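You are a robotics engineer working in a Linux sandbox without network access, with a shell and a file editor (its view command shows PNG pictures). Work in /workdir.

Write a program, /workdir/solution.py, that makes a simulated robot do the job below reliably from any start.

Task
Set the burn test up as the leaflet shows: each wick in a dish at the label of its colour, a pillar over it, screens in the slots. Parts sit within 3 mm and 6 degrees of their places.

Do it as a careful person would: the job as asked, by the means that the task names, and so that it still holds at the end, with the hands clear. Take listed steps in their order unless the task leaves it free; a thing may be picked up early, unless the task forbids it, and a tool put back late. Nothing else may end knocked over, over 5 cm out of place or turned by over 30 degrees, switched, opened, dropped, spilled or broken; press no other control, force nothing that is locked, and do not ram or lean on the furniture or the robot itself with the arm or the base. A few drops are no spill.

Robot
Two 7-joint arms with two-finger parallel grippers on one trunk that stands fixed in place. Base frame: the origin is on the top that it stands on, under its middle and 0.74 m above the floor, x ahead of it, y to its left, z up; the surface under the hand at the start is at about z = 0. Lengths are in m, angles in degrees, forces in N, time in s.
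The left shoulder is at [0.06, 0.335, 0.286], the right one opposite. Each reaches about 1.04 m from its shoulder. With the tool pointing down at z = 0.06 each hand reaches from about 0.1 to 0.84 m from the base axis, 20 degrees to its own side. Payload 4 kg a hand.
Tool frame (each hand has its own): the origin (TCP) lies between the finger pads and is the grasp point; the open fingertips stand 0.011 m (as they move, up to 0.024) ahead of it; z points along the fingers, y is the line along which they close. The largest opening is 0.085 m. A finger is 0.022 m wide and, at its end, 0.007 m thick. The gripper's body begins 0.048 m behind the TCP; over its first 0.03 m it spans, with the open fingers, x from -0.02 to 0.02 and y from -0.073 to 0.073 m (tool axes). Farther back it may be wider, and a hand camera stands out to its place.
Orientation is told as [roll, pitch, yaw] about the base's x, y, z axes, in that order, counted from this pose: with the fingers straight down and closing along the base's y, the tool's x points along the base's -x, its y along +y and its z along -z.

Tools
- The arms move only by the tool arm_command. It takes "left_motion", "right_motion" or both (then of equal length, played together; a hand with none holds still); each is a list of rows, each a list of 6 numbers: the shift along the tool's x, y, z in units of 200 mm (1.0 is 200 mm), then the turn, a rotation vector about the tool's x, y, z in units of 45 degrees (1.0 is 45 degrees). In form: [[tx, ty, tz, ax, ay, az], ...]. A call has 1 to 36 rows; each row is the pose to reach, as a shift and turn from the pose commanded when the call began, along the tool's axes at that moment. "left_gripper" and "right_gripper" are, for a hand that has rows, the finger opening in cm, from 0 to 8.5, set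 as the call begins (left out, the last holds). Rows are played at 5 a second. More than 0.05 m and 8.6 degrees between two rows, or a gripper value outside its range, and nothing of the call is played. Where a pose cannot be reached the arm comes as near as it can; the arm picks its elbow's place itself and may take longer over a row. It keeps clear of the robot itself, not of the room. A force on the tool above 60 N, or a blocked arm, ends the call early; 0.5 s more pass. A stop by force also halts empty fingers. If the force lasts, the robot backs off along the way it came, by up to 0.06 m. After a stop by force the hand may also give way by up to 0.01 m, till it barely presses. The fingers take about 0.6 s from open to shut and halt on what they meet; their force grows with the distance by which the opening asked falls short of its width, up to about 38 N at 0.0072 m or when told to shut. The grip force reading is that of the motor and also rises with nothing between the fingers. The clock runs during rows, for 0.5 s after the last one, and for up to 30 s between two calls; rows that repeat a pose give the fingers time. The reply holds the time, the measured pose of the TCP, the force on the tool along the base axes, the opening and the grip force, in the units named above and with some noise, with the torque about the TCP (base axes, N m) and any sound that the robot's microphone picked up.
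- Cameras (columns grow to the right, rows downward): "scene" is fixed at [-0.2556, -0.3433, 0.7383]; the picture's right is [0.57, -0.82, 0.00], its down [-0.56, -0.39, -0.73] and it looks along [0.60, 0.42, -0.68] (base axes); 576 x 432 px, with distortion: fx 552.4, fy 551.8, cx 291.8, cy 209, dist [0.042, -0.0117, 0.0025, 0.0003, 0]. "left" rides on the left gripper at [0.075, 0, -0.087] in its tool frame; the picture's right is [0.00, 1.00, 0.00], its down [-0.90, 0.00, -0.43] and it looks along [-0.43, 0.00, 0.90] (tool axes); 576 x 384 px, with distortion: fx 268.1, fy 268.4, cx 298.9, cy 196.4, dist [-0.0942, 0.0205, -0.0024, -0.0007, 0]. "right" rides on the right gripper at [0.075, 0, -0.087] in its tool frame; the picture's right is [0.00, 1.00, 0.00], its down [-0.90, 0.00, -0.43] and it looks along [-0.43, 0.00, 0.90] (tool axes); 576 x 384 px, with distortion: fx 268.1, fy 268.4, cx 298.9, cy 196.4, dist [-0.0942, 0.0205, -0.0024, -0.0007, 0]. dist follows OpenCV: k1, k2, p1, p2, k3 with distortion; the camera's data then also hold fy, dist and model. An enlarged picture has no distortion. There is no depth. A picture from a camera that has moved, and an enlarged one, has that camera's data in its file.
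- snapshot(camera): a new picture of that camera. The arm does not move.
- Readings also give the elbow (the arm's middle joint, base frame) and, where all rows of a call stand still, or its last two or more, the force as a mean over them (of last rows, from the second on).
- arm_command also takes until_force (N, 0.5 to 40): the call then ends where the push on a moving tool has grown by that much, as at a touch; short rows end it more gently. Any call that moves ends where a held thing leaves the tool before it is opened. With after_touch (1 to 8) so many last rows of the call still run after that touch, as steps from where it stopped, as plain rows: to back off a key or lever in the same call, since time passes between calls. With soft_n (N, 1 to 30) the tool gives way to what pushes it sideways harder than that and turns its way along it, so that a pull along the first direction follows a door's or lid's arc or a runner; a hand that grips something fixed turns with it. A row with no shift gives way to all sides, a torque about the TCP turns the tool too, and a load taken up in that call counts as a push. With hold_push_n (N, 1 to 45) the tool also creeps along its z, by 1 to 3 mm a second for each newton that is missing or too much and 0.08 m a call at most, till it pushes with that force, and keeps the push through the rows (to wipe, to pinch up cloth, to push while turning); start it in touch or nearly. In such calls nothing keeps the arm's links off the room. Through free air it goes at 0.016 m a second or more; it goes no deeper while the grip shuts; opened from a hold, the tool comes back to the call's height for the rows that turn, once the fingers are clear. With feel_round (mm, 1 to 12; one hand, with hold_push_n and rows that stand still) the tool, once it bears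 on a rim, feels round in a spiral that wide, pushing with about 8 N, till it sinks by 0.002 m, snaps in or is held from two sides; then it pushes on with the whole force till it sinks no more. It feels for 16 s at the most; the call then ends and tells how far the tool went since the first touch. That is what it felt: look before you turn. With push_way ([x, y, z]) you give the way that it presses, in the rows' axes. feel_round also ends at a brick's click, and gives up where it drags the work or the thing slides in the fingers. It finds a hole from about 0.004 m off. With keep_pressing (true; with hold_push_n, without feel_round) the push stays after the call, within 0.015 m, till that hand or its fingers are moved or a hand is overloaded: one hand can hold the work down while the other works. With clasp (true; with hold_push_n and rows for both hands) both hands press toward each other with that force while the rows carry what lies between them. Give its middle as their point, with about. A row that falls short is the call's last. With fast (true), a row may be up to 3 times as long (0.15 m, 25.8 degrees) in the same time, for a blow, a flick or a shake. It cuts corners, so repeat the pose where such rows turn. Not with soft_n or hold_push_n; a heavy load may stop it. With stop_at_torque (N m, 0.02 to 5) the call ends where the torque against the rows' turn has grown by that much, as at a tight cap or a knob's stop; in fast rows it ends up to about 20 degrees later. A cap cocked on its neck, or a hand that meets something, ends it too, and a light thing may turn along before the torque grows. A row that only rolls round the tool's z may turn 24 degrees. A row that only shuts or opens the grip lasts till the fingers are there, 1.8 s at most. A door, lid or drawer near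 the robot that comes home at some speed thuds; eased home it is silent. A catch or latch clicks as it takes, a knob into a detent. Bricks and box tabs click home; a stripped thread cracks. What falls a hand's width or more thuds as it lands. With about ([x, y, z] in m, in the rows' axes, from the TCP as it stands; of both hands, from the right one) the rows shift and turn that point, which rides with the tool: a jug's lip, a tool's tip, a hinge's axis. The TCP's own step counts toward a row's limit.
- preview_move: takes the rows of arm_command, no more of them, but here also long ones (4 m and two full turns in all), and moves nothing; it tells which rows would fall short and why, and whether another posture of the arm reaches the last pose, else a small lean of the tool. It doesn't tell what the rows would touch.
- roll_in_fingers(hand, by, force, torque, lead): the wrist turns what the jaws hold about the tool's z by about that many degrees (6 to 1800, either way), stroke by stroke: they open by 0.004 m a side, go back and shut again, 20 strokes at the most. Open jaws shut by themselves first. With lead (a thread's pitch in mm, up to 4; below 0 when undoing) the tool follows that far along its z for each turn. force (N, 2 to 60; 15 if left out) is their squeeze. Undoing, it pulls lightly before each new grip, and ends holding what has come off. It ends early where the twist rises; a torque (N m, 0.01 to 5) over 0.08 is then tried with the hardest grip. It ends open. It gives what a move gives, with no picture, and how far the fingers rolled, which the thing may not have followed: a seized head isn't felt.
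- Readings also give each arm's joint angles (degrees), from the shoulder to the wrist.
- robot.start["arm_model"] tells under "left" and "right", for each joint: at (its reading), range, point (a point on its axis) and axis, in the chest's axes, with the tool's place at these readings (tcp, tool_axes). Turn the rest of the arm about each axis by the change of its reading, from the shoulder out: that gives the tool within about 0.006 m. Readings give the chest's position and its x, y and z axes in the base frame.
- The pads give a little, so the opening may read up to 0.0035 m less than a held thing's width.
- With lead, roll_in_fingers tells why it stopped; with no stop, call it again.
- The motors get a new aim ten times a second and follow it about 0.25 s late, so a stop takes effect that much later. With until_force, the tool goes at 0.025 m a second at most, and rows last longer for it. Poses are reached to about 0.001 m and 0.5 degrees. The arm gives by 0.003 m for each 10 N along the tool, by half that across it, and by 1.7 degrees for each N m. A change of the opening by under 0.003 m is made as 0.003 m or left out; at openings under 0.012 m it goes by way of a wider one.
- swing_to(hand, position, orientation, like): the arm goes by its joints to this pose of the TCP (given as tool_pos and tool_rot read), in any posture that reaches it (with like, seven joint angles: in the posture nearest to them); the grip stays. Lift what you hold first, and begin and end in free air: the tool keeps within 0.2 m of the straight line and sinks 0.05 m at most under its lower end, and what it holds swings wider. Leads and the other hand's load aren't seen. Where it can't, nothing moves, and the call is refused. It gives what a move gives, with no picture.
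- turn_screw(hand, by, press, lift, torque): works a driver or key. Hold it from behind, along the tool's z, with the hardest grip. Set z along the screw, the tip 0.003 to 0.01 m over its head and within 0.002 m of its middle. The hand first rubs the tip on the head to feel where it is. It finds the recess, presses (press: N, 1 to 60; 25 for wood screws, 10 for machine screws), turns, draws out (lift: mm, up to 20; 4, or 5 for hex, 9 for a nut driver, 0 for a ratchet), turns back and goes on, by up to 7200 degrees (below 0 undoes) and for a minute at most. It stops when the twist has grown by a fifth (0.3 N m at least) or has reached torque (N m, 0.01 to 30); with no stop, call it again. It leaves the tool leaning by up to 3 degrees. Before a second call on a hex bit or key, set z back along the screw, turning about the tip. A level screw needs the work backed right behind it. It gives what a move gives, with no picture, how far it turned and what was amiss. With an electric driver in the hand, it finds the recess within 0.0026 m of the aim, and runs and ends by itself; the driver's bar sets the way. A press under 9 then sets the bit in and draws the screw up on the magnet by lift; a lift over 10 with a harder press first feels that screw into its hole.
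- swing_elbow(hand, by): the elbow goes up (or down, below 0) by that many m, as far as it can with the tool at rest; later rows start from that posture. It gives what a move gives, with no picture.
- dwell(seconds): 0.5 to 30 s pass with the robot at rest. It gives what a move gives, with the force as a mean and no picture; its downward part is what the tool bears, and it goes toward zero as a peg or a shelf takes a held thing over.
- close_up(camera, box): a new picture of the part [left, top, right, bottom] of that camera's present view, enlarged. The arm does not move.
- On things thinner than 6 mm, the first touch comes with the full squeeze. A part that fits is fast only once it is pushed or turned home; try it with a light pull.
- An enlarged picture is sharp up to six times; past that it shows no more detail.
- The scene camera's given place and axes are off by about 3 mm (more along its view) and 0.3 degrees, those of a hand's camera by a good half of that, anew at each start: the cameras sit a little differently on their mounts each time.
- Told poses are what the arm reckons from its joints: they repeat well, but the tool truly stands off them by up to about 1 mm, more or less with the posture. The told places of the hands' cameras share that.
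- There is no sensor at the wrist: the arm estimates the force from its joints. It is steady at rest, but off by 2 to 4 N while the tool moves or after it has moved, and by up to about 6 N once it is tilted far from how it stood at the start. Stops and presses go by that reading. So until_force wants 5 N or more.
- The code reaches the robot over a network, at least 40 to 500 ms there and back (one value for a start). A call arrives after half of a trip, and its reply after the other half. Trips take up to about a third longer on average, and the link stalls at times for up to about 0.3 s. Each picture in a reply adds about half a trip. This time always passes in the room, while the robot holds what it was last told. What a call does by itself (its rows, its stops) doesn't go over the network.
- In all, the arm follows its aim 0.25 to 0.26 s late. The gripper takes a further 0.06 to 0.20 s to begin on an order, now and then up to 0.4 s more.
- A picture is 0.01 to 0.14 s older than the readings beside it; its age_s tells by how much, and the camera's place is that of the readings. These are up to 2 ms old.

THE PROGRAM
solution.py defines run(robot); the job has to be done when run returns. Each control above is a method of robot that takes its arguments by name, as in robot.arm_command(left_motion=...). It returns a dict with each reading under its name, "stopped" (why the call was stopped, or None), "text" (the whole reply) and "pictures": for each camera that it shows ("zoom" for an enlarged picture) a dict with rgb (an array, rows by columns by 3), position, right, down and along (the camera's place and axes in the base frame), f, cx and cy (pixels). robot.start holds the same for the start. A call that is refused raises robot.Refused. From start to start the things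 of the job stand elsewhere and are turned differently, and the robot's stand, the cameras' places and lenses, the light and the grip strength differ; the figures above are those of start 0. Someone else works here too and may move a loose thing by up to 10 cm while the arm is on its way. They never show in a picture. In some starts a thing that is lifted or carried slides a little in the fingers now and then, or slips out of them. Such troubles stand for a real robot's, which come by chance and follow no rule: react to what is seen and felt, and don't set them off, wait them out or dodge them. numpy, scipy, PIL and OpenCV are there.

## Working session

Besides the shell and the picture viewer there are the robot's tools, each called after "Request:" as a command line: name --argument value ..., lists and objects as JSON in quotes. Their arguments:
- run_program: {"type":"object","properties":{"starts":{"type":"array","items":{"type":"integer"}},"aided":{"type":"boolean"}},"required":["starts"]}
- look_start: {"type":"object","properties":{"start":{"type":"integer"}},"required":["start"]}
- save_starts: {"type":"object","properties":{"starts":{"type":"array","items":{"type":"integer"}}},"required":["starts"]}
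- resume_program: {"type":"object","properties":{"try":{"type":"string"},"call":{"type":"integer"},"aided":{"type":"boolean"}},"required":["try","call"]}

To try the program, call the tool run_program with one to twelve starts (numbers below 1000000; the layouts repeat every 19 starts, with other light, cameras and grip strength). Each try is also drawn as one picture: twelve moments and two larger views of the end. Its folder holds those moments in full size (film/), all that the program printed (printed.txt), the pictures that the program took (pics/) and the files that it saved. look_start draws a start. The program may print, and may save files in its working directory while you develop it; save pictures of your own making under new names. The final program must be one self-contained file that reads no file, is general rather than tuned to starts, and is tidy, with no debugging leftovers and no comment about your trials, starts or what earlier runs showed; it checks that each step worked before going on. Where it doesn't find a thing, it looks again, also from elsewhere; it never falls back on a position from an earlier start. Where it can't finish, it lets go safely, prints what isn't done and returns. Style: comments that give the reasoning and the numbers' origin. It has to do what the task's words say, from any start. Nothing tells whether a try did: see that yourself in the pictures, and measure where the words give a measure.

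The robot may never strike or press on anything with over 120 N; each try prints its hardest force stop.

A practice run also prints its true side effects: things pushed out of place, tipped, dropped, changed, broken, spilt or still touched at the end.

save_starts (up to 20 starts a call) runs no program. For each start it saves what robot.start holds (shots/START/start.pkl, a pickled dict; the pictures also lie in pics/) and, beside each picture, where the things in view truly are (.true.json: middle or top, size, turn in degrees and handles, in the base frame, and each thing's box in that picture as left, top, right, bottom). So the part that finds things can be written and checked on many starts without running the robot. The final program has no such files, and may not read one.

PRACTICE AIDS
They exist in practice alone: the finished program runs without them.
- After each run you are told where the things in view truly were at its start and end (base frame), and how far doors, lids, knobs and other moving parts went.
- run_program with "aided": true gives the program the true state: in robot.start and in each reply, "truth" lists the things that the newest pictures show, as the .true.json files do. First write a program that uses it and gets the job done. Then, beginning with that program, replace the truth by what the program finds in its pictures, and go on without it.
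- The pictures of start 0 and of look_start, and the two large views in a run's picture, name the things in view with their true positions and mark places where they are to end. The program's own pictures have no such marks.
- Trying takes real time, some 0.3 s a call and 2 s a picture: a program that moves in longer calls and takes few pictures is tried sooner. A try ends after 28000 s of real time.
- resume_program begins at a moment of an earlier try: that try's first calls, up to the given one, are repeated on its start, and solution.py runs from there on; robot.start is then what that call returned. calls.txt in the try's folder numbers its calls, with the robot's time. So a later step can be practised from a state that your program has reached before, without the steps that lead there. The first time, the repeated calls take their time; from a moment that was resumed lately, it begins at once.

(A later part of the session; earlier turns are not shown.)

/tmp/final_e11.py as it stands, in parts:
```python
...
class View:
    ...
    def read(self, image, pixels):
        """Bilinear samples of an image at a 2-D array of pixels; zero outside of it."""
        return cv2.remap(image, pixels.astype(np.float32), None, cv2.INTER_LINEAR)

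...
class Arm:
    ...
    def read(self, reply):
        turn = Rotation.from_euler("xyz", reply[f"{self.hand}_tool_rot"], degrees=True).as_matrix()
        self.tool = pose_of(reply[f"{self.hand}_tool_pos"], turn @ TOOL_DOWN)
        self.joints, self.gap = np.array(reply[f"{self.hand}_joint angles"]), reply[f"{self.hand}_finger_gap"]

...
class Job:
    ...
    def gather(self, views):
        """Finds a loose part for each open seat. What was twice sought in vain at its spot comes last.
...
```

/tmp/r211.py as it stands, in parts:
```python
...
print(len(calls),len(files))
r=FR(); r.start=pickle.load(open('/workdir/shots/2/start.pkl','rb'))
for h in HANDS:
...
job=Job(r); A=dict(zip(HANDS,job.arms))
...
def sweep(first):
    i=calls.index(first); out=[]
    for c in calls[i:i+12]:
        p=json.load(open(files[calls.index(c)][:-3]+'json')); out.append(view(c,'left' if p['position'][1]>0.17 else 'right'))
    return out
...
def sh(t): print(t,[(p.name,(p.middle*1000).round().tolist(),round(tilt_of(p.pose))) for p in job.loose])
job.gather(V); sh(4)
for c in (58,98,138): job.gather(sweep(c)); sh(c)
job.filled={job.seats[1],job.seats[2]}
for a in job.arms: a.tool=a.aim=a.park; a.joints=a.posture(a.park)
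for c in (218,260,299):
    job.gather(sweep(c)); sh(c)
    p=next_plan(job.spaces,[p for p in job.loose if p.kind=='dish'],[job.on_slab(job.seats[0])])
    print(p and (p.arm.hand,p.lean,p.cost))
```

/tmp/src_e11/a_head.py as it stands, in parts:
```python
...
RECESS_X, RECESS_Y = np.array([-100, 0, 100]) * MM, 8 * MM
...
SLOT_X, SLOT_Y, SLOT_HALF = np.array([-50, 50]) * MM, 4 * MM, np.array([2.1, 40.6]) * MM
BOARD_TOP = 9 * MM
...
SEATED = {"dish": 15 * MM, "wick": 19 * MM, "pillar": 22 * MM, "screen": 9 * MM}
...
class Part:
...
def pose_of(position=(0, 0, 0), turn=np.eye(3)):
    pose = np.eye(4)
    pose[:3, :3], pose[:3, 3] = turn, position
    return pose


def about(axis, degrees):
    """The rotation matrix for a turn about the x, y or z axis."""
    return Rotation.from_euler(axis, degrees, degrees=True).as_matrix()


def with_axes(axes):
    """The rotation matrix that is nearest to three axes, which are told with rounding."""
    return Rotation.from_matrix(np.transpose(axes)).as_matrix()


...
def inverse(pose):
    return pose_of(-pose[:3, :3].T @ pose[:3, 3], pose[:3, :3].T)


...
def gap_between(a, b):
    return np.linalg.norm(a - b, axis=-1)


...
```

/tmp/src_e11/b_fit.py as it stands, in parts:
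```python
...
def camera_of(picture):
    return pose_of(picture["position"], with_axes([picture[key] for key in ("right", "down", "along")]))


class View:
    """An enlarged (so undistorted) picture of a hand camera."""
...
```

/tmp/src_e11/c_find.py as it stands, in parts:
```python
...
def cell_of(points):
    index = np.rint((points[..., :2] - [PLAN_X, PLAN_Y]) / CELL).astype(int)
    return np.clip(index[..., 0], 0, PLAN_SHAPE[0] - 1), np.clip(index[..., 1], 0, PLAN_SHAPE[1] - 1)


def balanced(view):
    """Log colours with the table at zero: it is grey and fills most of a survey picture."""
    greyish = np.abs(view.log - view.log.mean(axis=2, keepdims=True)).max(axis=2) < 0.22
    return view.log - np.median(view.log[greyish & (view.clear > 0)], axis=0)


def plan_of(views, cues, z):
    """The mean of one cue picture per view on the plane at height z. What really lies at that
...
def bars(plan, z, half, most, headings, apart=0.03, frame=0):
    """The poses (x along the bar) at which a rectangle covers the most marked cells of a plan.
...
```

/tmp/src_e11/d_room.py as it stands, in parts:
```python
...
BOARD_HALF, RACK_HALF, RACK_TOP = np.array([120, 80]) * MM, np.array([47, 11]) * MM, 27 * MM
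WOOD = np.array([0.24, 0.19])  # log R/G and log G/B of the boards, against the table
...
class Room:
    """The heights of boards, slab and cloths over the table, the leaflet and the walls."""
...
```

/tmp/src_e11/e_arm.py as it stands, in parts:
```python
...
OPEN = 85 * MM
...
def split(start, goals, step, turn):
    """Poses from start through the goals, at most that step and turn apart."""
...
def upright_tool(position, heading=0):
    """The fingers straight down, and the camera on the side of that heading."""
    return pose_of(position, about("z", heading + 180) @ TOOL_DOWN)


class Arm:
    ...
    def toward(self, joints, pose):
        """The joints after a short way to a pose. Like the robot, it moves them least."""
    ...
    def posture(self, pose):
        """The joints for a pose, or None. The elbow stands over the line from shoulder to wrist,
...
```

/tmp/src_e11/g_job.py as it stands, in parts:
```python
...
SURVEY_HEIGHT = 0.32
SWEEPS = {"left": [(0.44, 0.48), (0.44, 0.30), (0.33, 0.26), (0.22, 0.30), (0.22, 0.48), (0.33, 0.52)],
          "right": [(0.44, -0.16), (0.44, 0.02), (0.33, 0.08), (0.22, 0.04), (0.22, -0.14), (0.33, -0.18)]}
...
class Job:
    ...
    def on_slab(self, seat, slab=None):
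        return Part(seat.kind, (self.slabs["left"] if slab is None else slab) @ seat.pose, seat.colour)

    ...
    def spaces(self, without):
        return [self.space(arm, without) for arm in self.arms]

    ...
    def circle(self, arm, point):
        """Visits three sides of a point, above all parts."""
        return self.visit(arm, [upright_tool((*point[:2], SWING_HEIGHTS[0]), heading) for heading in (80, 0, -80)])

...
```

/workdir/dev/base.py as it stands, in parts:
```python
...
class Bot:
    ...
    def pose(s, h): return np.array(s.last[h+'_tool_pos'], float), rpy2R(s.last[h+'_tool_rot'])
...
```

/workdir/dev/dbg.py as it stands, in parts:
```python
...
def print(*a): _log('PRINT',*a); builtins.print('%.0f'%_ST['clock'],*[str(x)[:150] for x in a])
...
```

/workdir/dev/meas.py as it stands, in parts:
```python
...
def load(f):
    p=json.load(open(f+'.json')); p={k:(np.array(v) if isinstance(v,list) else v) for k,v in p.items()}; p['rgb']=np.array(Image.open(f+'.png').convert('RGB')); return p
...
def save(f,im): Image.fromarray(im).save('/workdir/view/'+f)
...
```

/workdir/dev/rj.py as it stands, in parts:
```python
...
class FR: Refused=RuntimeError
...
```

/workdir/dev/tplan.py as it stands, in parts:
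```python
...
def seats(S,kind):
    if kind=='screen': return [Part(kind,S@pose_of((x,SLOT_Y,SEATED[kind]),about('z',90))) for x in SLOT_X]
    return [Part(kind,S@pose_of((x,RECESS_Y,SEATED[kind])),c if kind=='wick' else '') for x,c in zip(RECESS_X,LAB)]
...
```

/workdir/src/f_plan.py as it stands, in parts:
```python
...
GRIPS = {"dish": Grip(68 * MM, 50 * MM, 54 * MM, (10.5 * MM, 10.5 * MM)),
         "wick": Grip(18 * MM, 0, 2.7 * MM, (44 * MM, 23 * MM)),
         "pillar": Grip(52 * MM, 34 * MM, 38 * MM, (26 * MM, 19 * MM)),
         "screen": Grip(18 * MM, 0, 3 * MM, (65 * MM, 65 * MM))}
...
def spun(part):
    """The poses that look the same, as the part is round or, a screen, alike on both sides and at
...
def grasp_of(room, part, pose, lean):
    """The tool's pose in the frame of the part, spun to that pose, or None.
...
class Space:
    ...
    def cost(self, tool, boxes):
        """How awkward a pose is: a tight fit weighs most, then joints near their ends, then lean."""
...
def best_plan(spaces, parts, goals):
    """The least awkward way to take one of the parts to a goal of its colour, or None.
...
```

```bash
cd /workdir; cp /tmp/final_e11.py solution.py; python3 - <<'E'
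s=open('/tmp/r211.py').read()
s=s.replace("shots/2/","shots/211/")
i=s.index("job.gather(V); sh(4)")
s=s[:i]+'''
job.gather(V); sh(4)
job.filled={job.seats[1],job.seats[2]}
out=[]
for c in (218,260):
    job.gather(sweep(c)); sh(c); out.append([(p.kind,p.pose,p.colour) for p in job.loose])
pickle.dump(dict(room=vars(job.room),slabs=job.slabs,loose=out,labels=labels),open('/tmp/s211.pkl','wb'))
'''
open('/tmp/r211b.py','w').write(s)
E
time python3 /tmp/r211b.py
```

```text
361 361
[('l', [440.0, 481.0, 320.0]), ('l', [440.0, 300.0, 320.0]), ('l', [329.0, 260.0, 320.0]), ('l', [219.0, 300.0, 320.0]), ('l', [219.0, 481.0, 320.0]), ('l', [330.0, 520.0, 320.0]), ('r', [440.0, -159.0, 320.0]), ('r', [440.0, 19.0, 321.0]), ('r', [331.0, 80.0, 320.0]), ('r', [220.0, 40.0, 321.0]), ('r', [221.0, -140.0, 320.0]), ('r', [329.0, -179.0, 320.0])]
4 [('dish', [464.0, 253.0, 19.0], 0), ('dish', [254.0, 324.0, 18.0], 0), ('dish', [316.0, 235.0, 19.0], 0), ('blue wick', [456.0, 385.0, 43.0], 0), ('green wick', [361.0, 406.0, 34.0], 0), ('red wick', [243.0, 442.0, 6.0], 97), ('pillar', [137.0, -151.0, 26.0], 0), ('pillar', [256.0, -242.0, 35.0], 0), ('pillar', [314.0, -197.0, 35.0], 0), ('screen', [379.0, -196.0, 55.0], 2), ('screen', [445.0, -196.0, 55.0], 3)]
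218 [('dish', [254.0, 324.0, 19.0], 0), ('blue wick', [456.0, 385.0, 43.0], 0), ('green wick', [360.0, 407.0, 34.0], 0), ('red wick', [243.0, 442.0, 6.0], 97), ('pillar', [137.0, -150.0, 26.0], 0), ('pillar', [256.0, -241.0, 35.0], 0), ('pillar', [314.0, -196.0, 35.0], 0), ('screen', [380.0, -196.0, 56.0], 3), ('screen', [445.0, -195.0, 56.0], 2)]
260 [('dish', [254.0, 324.0, 19.0], 0), ('blue wick', [456.0, 385.0, 42.0], 0), ('green wick', [361.0, 406.0, 34.0], 0), ('red wick', [243.0, 441.0, 6.0], 97), ('pillar', [255.0, -242.0, 35.0], 0), ('pillar', [137.0, -151.0, 26.0], 0), ('pillar', [314.0, -197.0, 35.0], 0), ('screen', [379.0, -197.0, 56.0], 1), ('screen', [444.0, -196.0, 56.0], 1)]
real	1m7.727s
user	1m14.585s
sys	0m2.243s
```

```bash
cd /workdir; cat > /tmp/p211.py <<'E'
exec(open('/workdir/dev/rj.py').read())
def mk(n=1):
    S=pickle.load(open('/tmp/s211.pkl','rb'))
    r=FR(); r.start=pickle.load(open('/workdir/shots/211/start.pkl','rb')); job=Job(r)
    job.room=Room.__new__(Room); vars(job.room).update(S['room']); job.slabs=S['slabs']; labels=S['labels']
    job.seats=[Part(kind,pose_of((x,RECESS_Y,SEATED[kind])),c if kind=='wick' else '') for kind in ('dish','wick','pillar') for x,c in zip(RECESS_X,labels)]
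    job.seats+=[Part('screen',pose_of((x,SLOT_Y,SEATED['screen']),about('z',90))) for x in SLOT_X]
    job.filled={job.seats[1],job.seats[2]}; job.loose=[Part(*p) for p in S['loose'][n]]
    for a in job.arms: a.tool=a.aim=a.park; a.joints=a.posture(a.park)
    return job
def swept(a,heading):
    poses=[upright_tool((x,y,SURVEY_HEIGHT),heading) for x,y in SWEEPS[a.hand]]
    q=a.posture(poses[0])
    for p in split(poses[0],poses[1:]+[a.park],0.015,8): q=a.toward(q,p)
    a.joints=q
if __name__=='__main__':
  for n,h in ((0,40),(1,-40),(1,0)):
    job=mk(n); R=job.arms[1]
    for sw in (0,1):
        if sw: swept(R,h)
        t=time.time(); p=best_plan(job.spaces,[p for p in job.loose if p.kind=='dish'],[job.on_slab(job.seats[0])])
        print(n,h,sw,R.joints.round(),p and (p.arm.hand,p.lean,round(p.cost,2)),round(time.time()-t))
E
python3 /tmp/p211.py; grep -A12 "PLAN dish right" runs/046_start211/log.txt | cut -c1-170
```

```text
0 40 0 [ 6. -1.  1. 98.  0. 83. -5.] None 0
0 40 1 [30. -2. 23. 99.  1. 83. -7.] None 0
1 -40 0 [ 6. -1.  1. 98.  0. 83. -5.] None 0
1 -40 1 [31. -2. 25. 99.  1. 83. -7.] None 0
1 0 0 [ 6. -1.  1. 98.  0. 83. -5.] None 0
1 0 1 [30. -2. 24. 99.  1. 83. -7.] None 0
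 548.2 PLAN dish right lean 0 tilt 0 cost 0.3 [253.9 323.7  19. ] -> [137.4  50.5  25. ] 
 553.6    swing#57 l [330. 520. 360.] dq 10
 557.3    swing#58 r [253.9 323.7 160. ] dq 2
 558.6    mv#59 r [253.9 323.5  89.8] e [-0.  -0.2  0.1] 0.2deg F [-1.8 -1.1  1.4] gap 85.1 q [73 64 -2 40  2 76  1] 
 558.6   fit v27 dish 0.82 moved [-0.6  0.2 -0.3] 0.1deg 
 560.1    mv#61 r [254.  323.4  89.4] e [ 0.7 -0.5 -0. ] 0.2deg F [-1.9 -0.8  1.5] gap 68.3 q [73 64 -2 40  2 76  1] 
 562.9    mv#62 r [253.1 323.7  39.2] e [-0.3 -0.2 -0.2] 0.2deg F [-0.3 -0.4  1.8] gap 68.3 q [73 67 -2 43  2 71  0] 
 564.7    mv#63 r [253.2 323.6  39.3] e [-0.2 -0.3 -0.1] 0.2deg F [-0.6 -0.1  1.9] gap 54.1 q [73 67 -2 43  2 71  0] 
 569.8    mv#64 r [136.9  50.3  76. ] e [-0.5 -0.2  0.3] 0.1deg F [0.9 1.4 0.5] gap 54.1 q [ 78  31   0 116   0  33 -13] 
 569.8   fit v28 dish 0.74 moved [-0.5 -0.4  0.3] 0.1deg  HELD
 569.8   slab v28 0.87 n88 [-0.1 -0.3  0. ] 0.03deg
 571.3    mv#66 r [137.3  50.6  58.7] e [ 0.  -0.1 -0.5] 0.2deg F [-0.5  0.7  0.7] gap 54.1 q [ 78  33   0 116   0  31 -13] 
 571.3   fit v29 dish 0.74 moved [-0.  0.  0.] 0.0deg  HELD
```

```bash
cd /workdir; cat > /tmp/q211.py <<'E'
__name__='x'; exec(open('/tmp/p211.py').read())
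job=mk(1); part=[p for p in job.loose if p.kind=='dish'][0]; goal=job.on_slab(job.seats[0]); boxes=GRIPS['dish'].boxes
print(part.pose.round(4))
for sp in job.spaces(part):
  for lean in range(-30,31,10):
    gs=[(s,grasp_of(job.room,part,s,lean)) for s in spun(part)]
    c=[sp.cost(s@g,boxes) if g is not None else -1 for s,g in gs]
    g=[g for s,g in gs if g is not None]
    print(sp.arm.hand,lean,'src',np.round(c,1))
    if g: print('     tgt',np.round([sp.cost(t@g[0],boxes) for t in spun(goal)],1), g[0][:3,3].round(4))
r=job.room
im=np.clip(r.heights/0.05*255,0,255).astype(np.uint8); im=np.dstack([im,im,im]); im[r.cloth,0]=255
for p in job.loose: i,j=cell_of(p.middle); cv2.circle(im,(int(j),int(i)),5,(0,255,0),1)
save('a.png',cv2.resize(im[::-1,::-1],None,fx=1.5,fy=1.5))
E
python3 /tmp/q211.py 2>&1 | cut -c1-200
```

```text
Traceback (most recent call last):
  File "/tmp/q211.py", line 1, in <module>
    __name__='x'; exec(open('/tmp/p211.py').read())
                  ~~~~^^^^^^^^^^^^^^^^^^^^^^^^^^^^^
  File "<string>", line 1, in <module>
  File "<string>", line 2, in <module>
  File "<string>", line 4, in <module>
  File "/workdir/src/f_plan.py", line 141, in <module>
    @dataclass
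     ^^^^^^^^^
AttributeError: 'NoneType' object has no attribute '__dict__'. Did you mean: '__dir__'?
```

View /workdir/view/a.png

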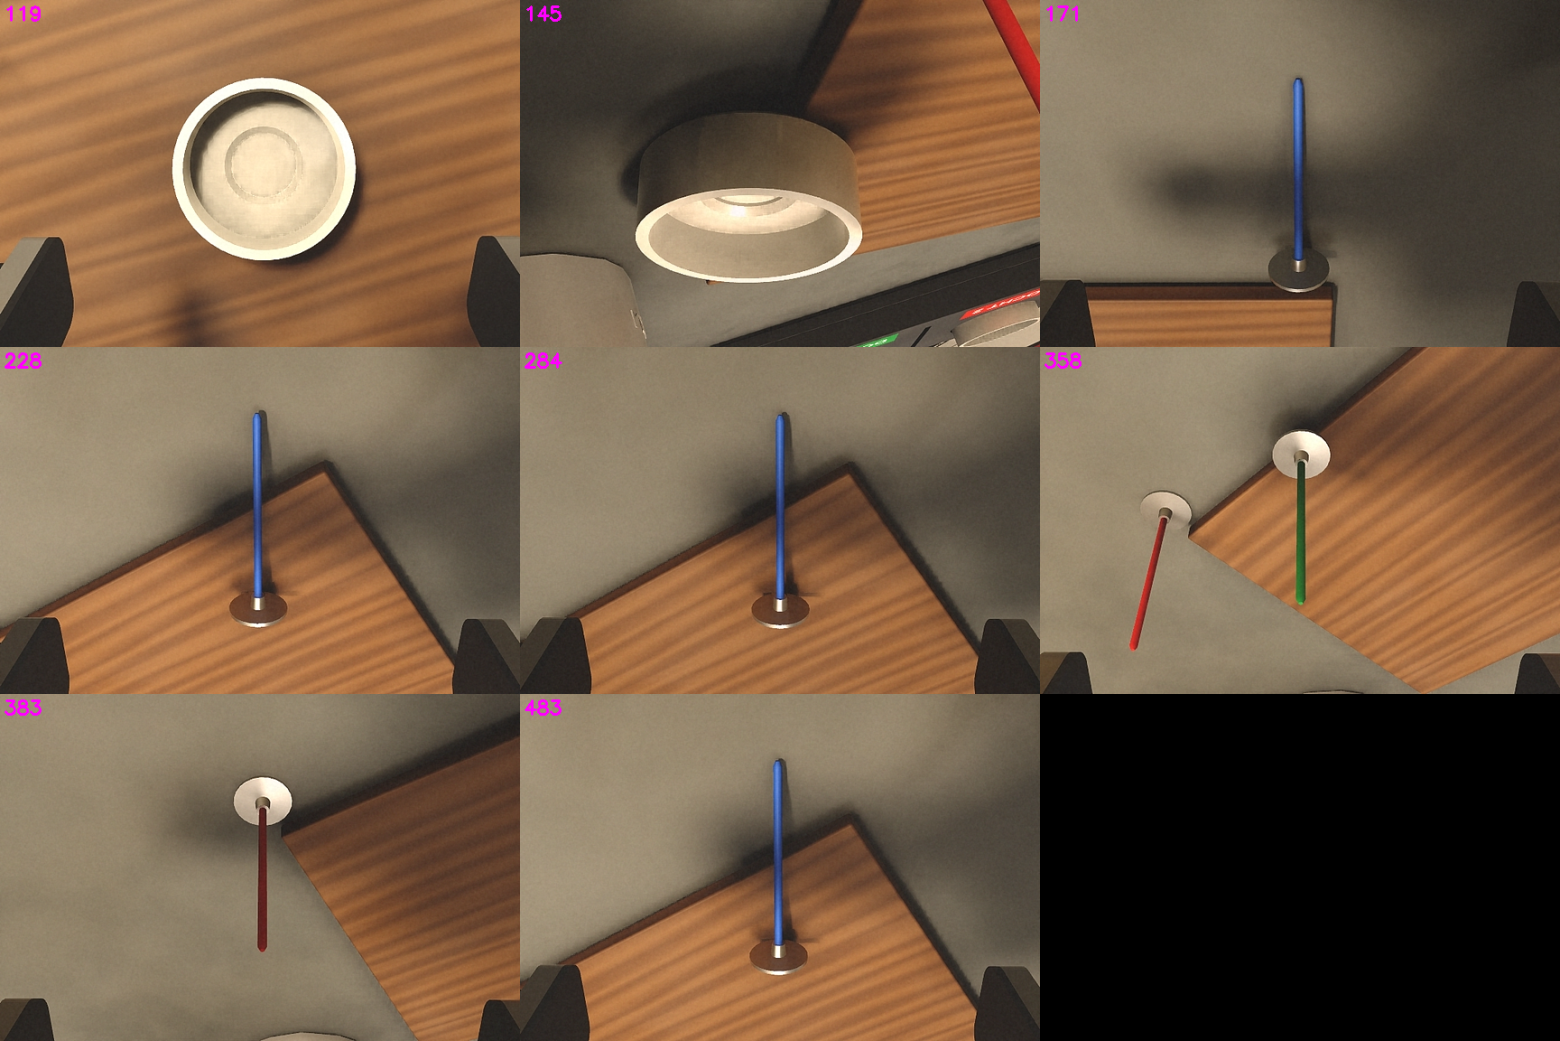

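```bash
cd /workdir; sed -i "s/^if __name__=='__main__':/if 'NOMAIN' not in globals():/" /tmp/p211.py; sed -i "s/^__name__='x';/NOMAIN=1;/" /tmp/q211.py; python3 /tmp/q211.py 2>&1 | cut -c1-200
```

```text
[[1.     0.     0.     0.2541]
 [0.     1.     0.     0.3238]
 [0.     0.     1.     0.0086]
 [0.     0.     0.     1.    ]]
left -30 src [-1. -1. -1. -1. -1. -1. -1. -1. -1. -1. -1. inf -1. -1. -1. -1. -1. -1. -1. -1. -1. -1. -1. -1.]
     tgt [1.3 1.2 1.4 1.7 inf inf inf inf inf inf inf inf inf inf inf inf inf inf inf inf inf inf 4.5 1.4] [0.0046 0.     0.0345]
left -20 src [-1. -1. -1. -1. -1. -1. -1. -1. -1. -1. -1. inf -1. -1. -1. -1. -1. -1. -1. -1. -1. -1. -1. -1.]
     tgt [1.3 1.2 1.4 inf inf inf inf inf inf inf inf inf inf inf inf inf inf inf inf inf inf inf inf 1.6] [0.0031 0.     0.0345]
left -10 src [-1 -1 -1 -1 -1 -1 -1 -1 -1 -1 -1 -1 -1 -1 -1 -1 -1 -1 -1 -1 -1 -1 -1 -1]
left 0 src [-1 -1 -1 -1 -1 -1 -1 -1 -1 -1 -1 -1 -1 -1 -1 -1 -1 -1 -1 -1 -1 -1 -1 -1]
left 10 src [-1 -1 -1 -1 -1 -1 -1 -1 -1 -1 -1 -1 -1 -1 -1 -1 -1 -1 -1 -1 -1 -1 -1 -1]
left 20 src [-1. -1. -1. -1. -1. -1. -1. -1. -1. -1. -1. -1. -1. -1. -1. -1. -1. -1. -1. -1. -1. -1. -1. inf]
     tgt [inf inf inf inf inf inf inf inf inf inf inf 0.5 0.4 0.5 0.7 inf inf inf inf inf inf inf inf inf] [-0.0031  0.      0.0345]
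left 30 src [-1. -1. -1. -1. -1. -1. -1. -1. -1. -1. -1. -1. -1. -1. -1. -1. -1. -1. -1. -1. -1. -1. -1. inf]
     tgt [inf inf inf inf inf inf inf inf inf inf 3.4 0.5 0.6 0.6 0.8 1.1 inf inf inf inf inf inf inf inf] [-0.0046  0.      0.0345]
right -30 src [-1. -1. -1. -1. -1. -1. -1. -1. -1. -1. -1. inf -1. -1. -1. -1. -1. -1. -1. -1. -1. -1. -1. -1.]
     tgt [1.3 1.4 1.3 1.5 1.6 1.7 inf inf inf inf inf inf inf inf inf inf inf inf inf inf inf inf 4.8 1.4] [0.0046 0.     0.0345]
right -20 src [-1. -1. -1. -1. -1. -1. -1. -1. -1. -1. -1. inf -1. -1. -1. -1. -1. -1. -1. -1. -1. -1. -1. -1.]
     tgt [1.2 0.9 1.1 1.1 1.4 1.4 1.6 inf inf inf inf inf inf inf inf inf inf inf inf inf inf inf inf 1.2] [0.0031 0.     0.0345]
right -10 src [-1 -1 -1 -1 -1 -1 -1 -1 -1 -1 -1 -1 -1 -1 -1 -1 -1 -1 -1 -1 -1 -1 -1 -1]
right 0 src [-1 -1 -1 -1 -1 -1 -1 -1 -1 -1 -1 -1 -1 -1 -1 -1 -1 -1 -1 -1 -1 -1 -1 -1]
right 10 src [-1 -1 -1 -1 -1 -1 -1 -1 -1 -1 -1 -1 -1 -1 -1 -1 -1 -1 -1 -1 -1 -1 -1 -1]
right 20 src [-1. -1. -1. -1. -1. -1. -1. -1. -1. -1. -1. -1. -1. -1. -1. -1. -1. -1. -1. -1. -1. -1. -1. inf]
     tgt [inf inf inf inf inf inf inf inf inf inf inf 0.5 0.4 0.3 0.3 0.3 0.3 0.3 0.3 1.4 inf inf inf inf] [-0.0031  0.      0.0345]
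right 30 src [-1. -1. -1. -1. -1. -1. -1. -1. -1. -1. -1. -1. -1. -1. -1. -1. -1. -1. -1. -1. -1. -1. -1. inf]
     tgt [inf inf inf inf inf inf inf inf inf inf 3.6 0.6 0.6 0.5 0.5 0.5 0.5 0.5 0.5 0.5 inf inf inf inf] [-0.0046  0.      0.0345]
```

View /workdir/view/a.png

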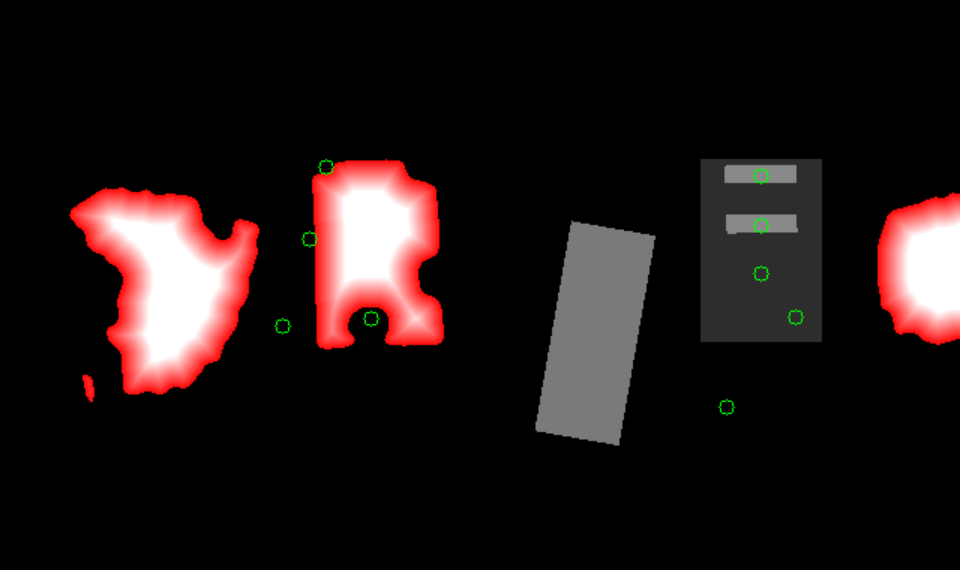

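```bash
cd /workdir; cat > dev/firstsweep.py <<'E'
# cache plans of the first sweep of each run (from pics)
exec(open('/workdir/dev/rj.py').read())
import json,os,re
from PIL import Image
EYE=pose_of([0.075,0,-0.087],with_axes([[0,1,0],[-0.90,0,-0.434],[-0.434,0,0.90]]))
def first_sweep(run):
    files=sorted(glob.glob(f'/workdir/runs/{run}/pics/*_zoom.png'),key=lambda f:int(f.split('/')[-1].split('_')[0]))[:12]
    out=[]
    for f in files:
        p=json.load(open(f[:-3]+'json')); p['rgb']=np.array(Image.open(f).convert('RGB'))
        v=View(p,'left' if p['position'][1]>0.17 else 'right',camera_of(p)@inverse(EYE),OPEN,np.eye(4)); v.rgb=p['rgb']; out.append(v)
    return out
E
cat > /tmp/w1.py <<'E'
exec(open('/workdir/dev/firstsweep.py').read())
ims=[]
for run in ('044_start211','045_start211'):
    V=first_sweep(run); C=[balanced(v) for v in V]
    P=plan_of(V,C,BOARD_TOP); d=-np.diff(P,axis=2); wood=gap_between(d,WOOD)
    a=np.clip(np.exp(P)*90,0,255).astype(np.uint8); b=np.dstack([(wood<0.13)*255]*3).astype(np.uint8)
    ims.append(np.hstack([a[::-1,::-1],b[::-1,::-1]]))
    for name,c in (('dish',(0.36,0.32)),('screen',(0.3,-0.15))):
        i,j=cell_of(np.array(c)); print(run,name,np.median(d[i-8:i+8,j-8:j+8].reshape(-1,2),axis=0))
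    print([b[:3,3].round(3) for b in bars(wood<0.13, 0, BOARD_HALF, 5, range(0, 180, 3), 0.14)])
save('a.png',np.vstack(ims))
E
python3 /tmp/w1.py; ls runs | wc -l; ls runs | sed 's/_.*//' | uniq -c | tr '\n' ' '
```

```text
044_start211 dish [0.2476 0.2128]
044_start211 screen [0.2714 0.1989]
[array([ 0.344, -0.196,  0.   ]), array([ 0.346, -0.196,  0.   ]), array([0.342, 0.316, 0.   ])]
045_start211 dish [0.2477 0.213 ]
045_start211 screen [0.2709 0.2007]
[array([ 0.344, -0.196,  0.   ]), array([0.344, 0.316, 0.   ])]
179
      1 002       1 003       1 004       1 005       1 006       2 007      10 008       9 009       1 010       1 011       1 012       2 013       4 014      10 015       1 016      10 017       8 018       1 019       1 020       1 021       1 022       1 023       1 024       1 025       1 026      10 027      10 028       1 029       1 030      12 031       2 032      12 033       6 034       1 035       1 036       1 037      12 038      10 039       1 040       4 041      10 042       1 043      10 044       1 045       1 046 
```

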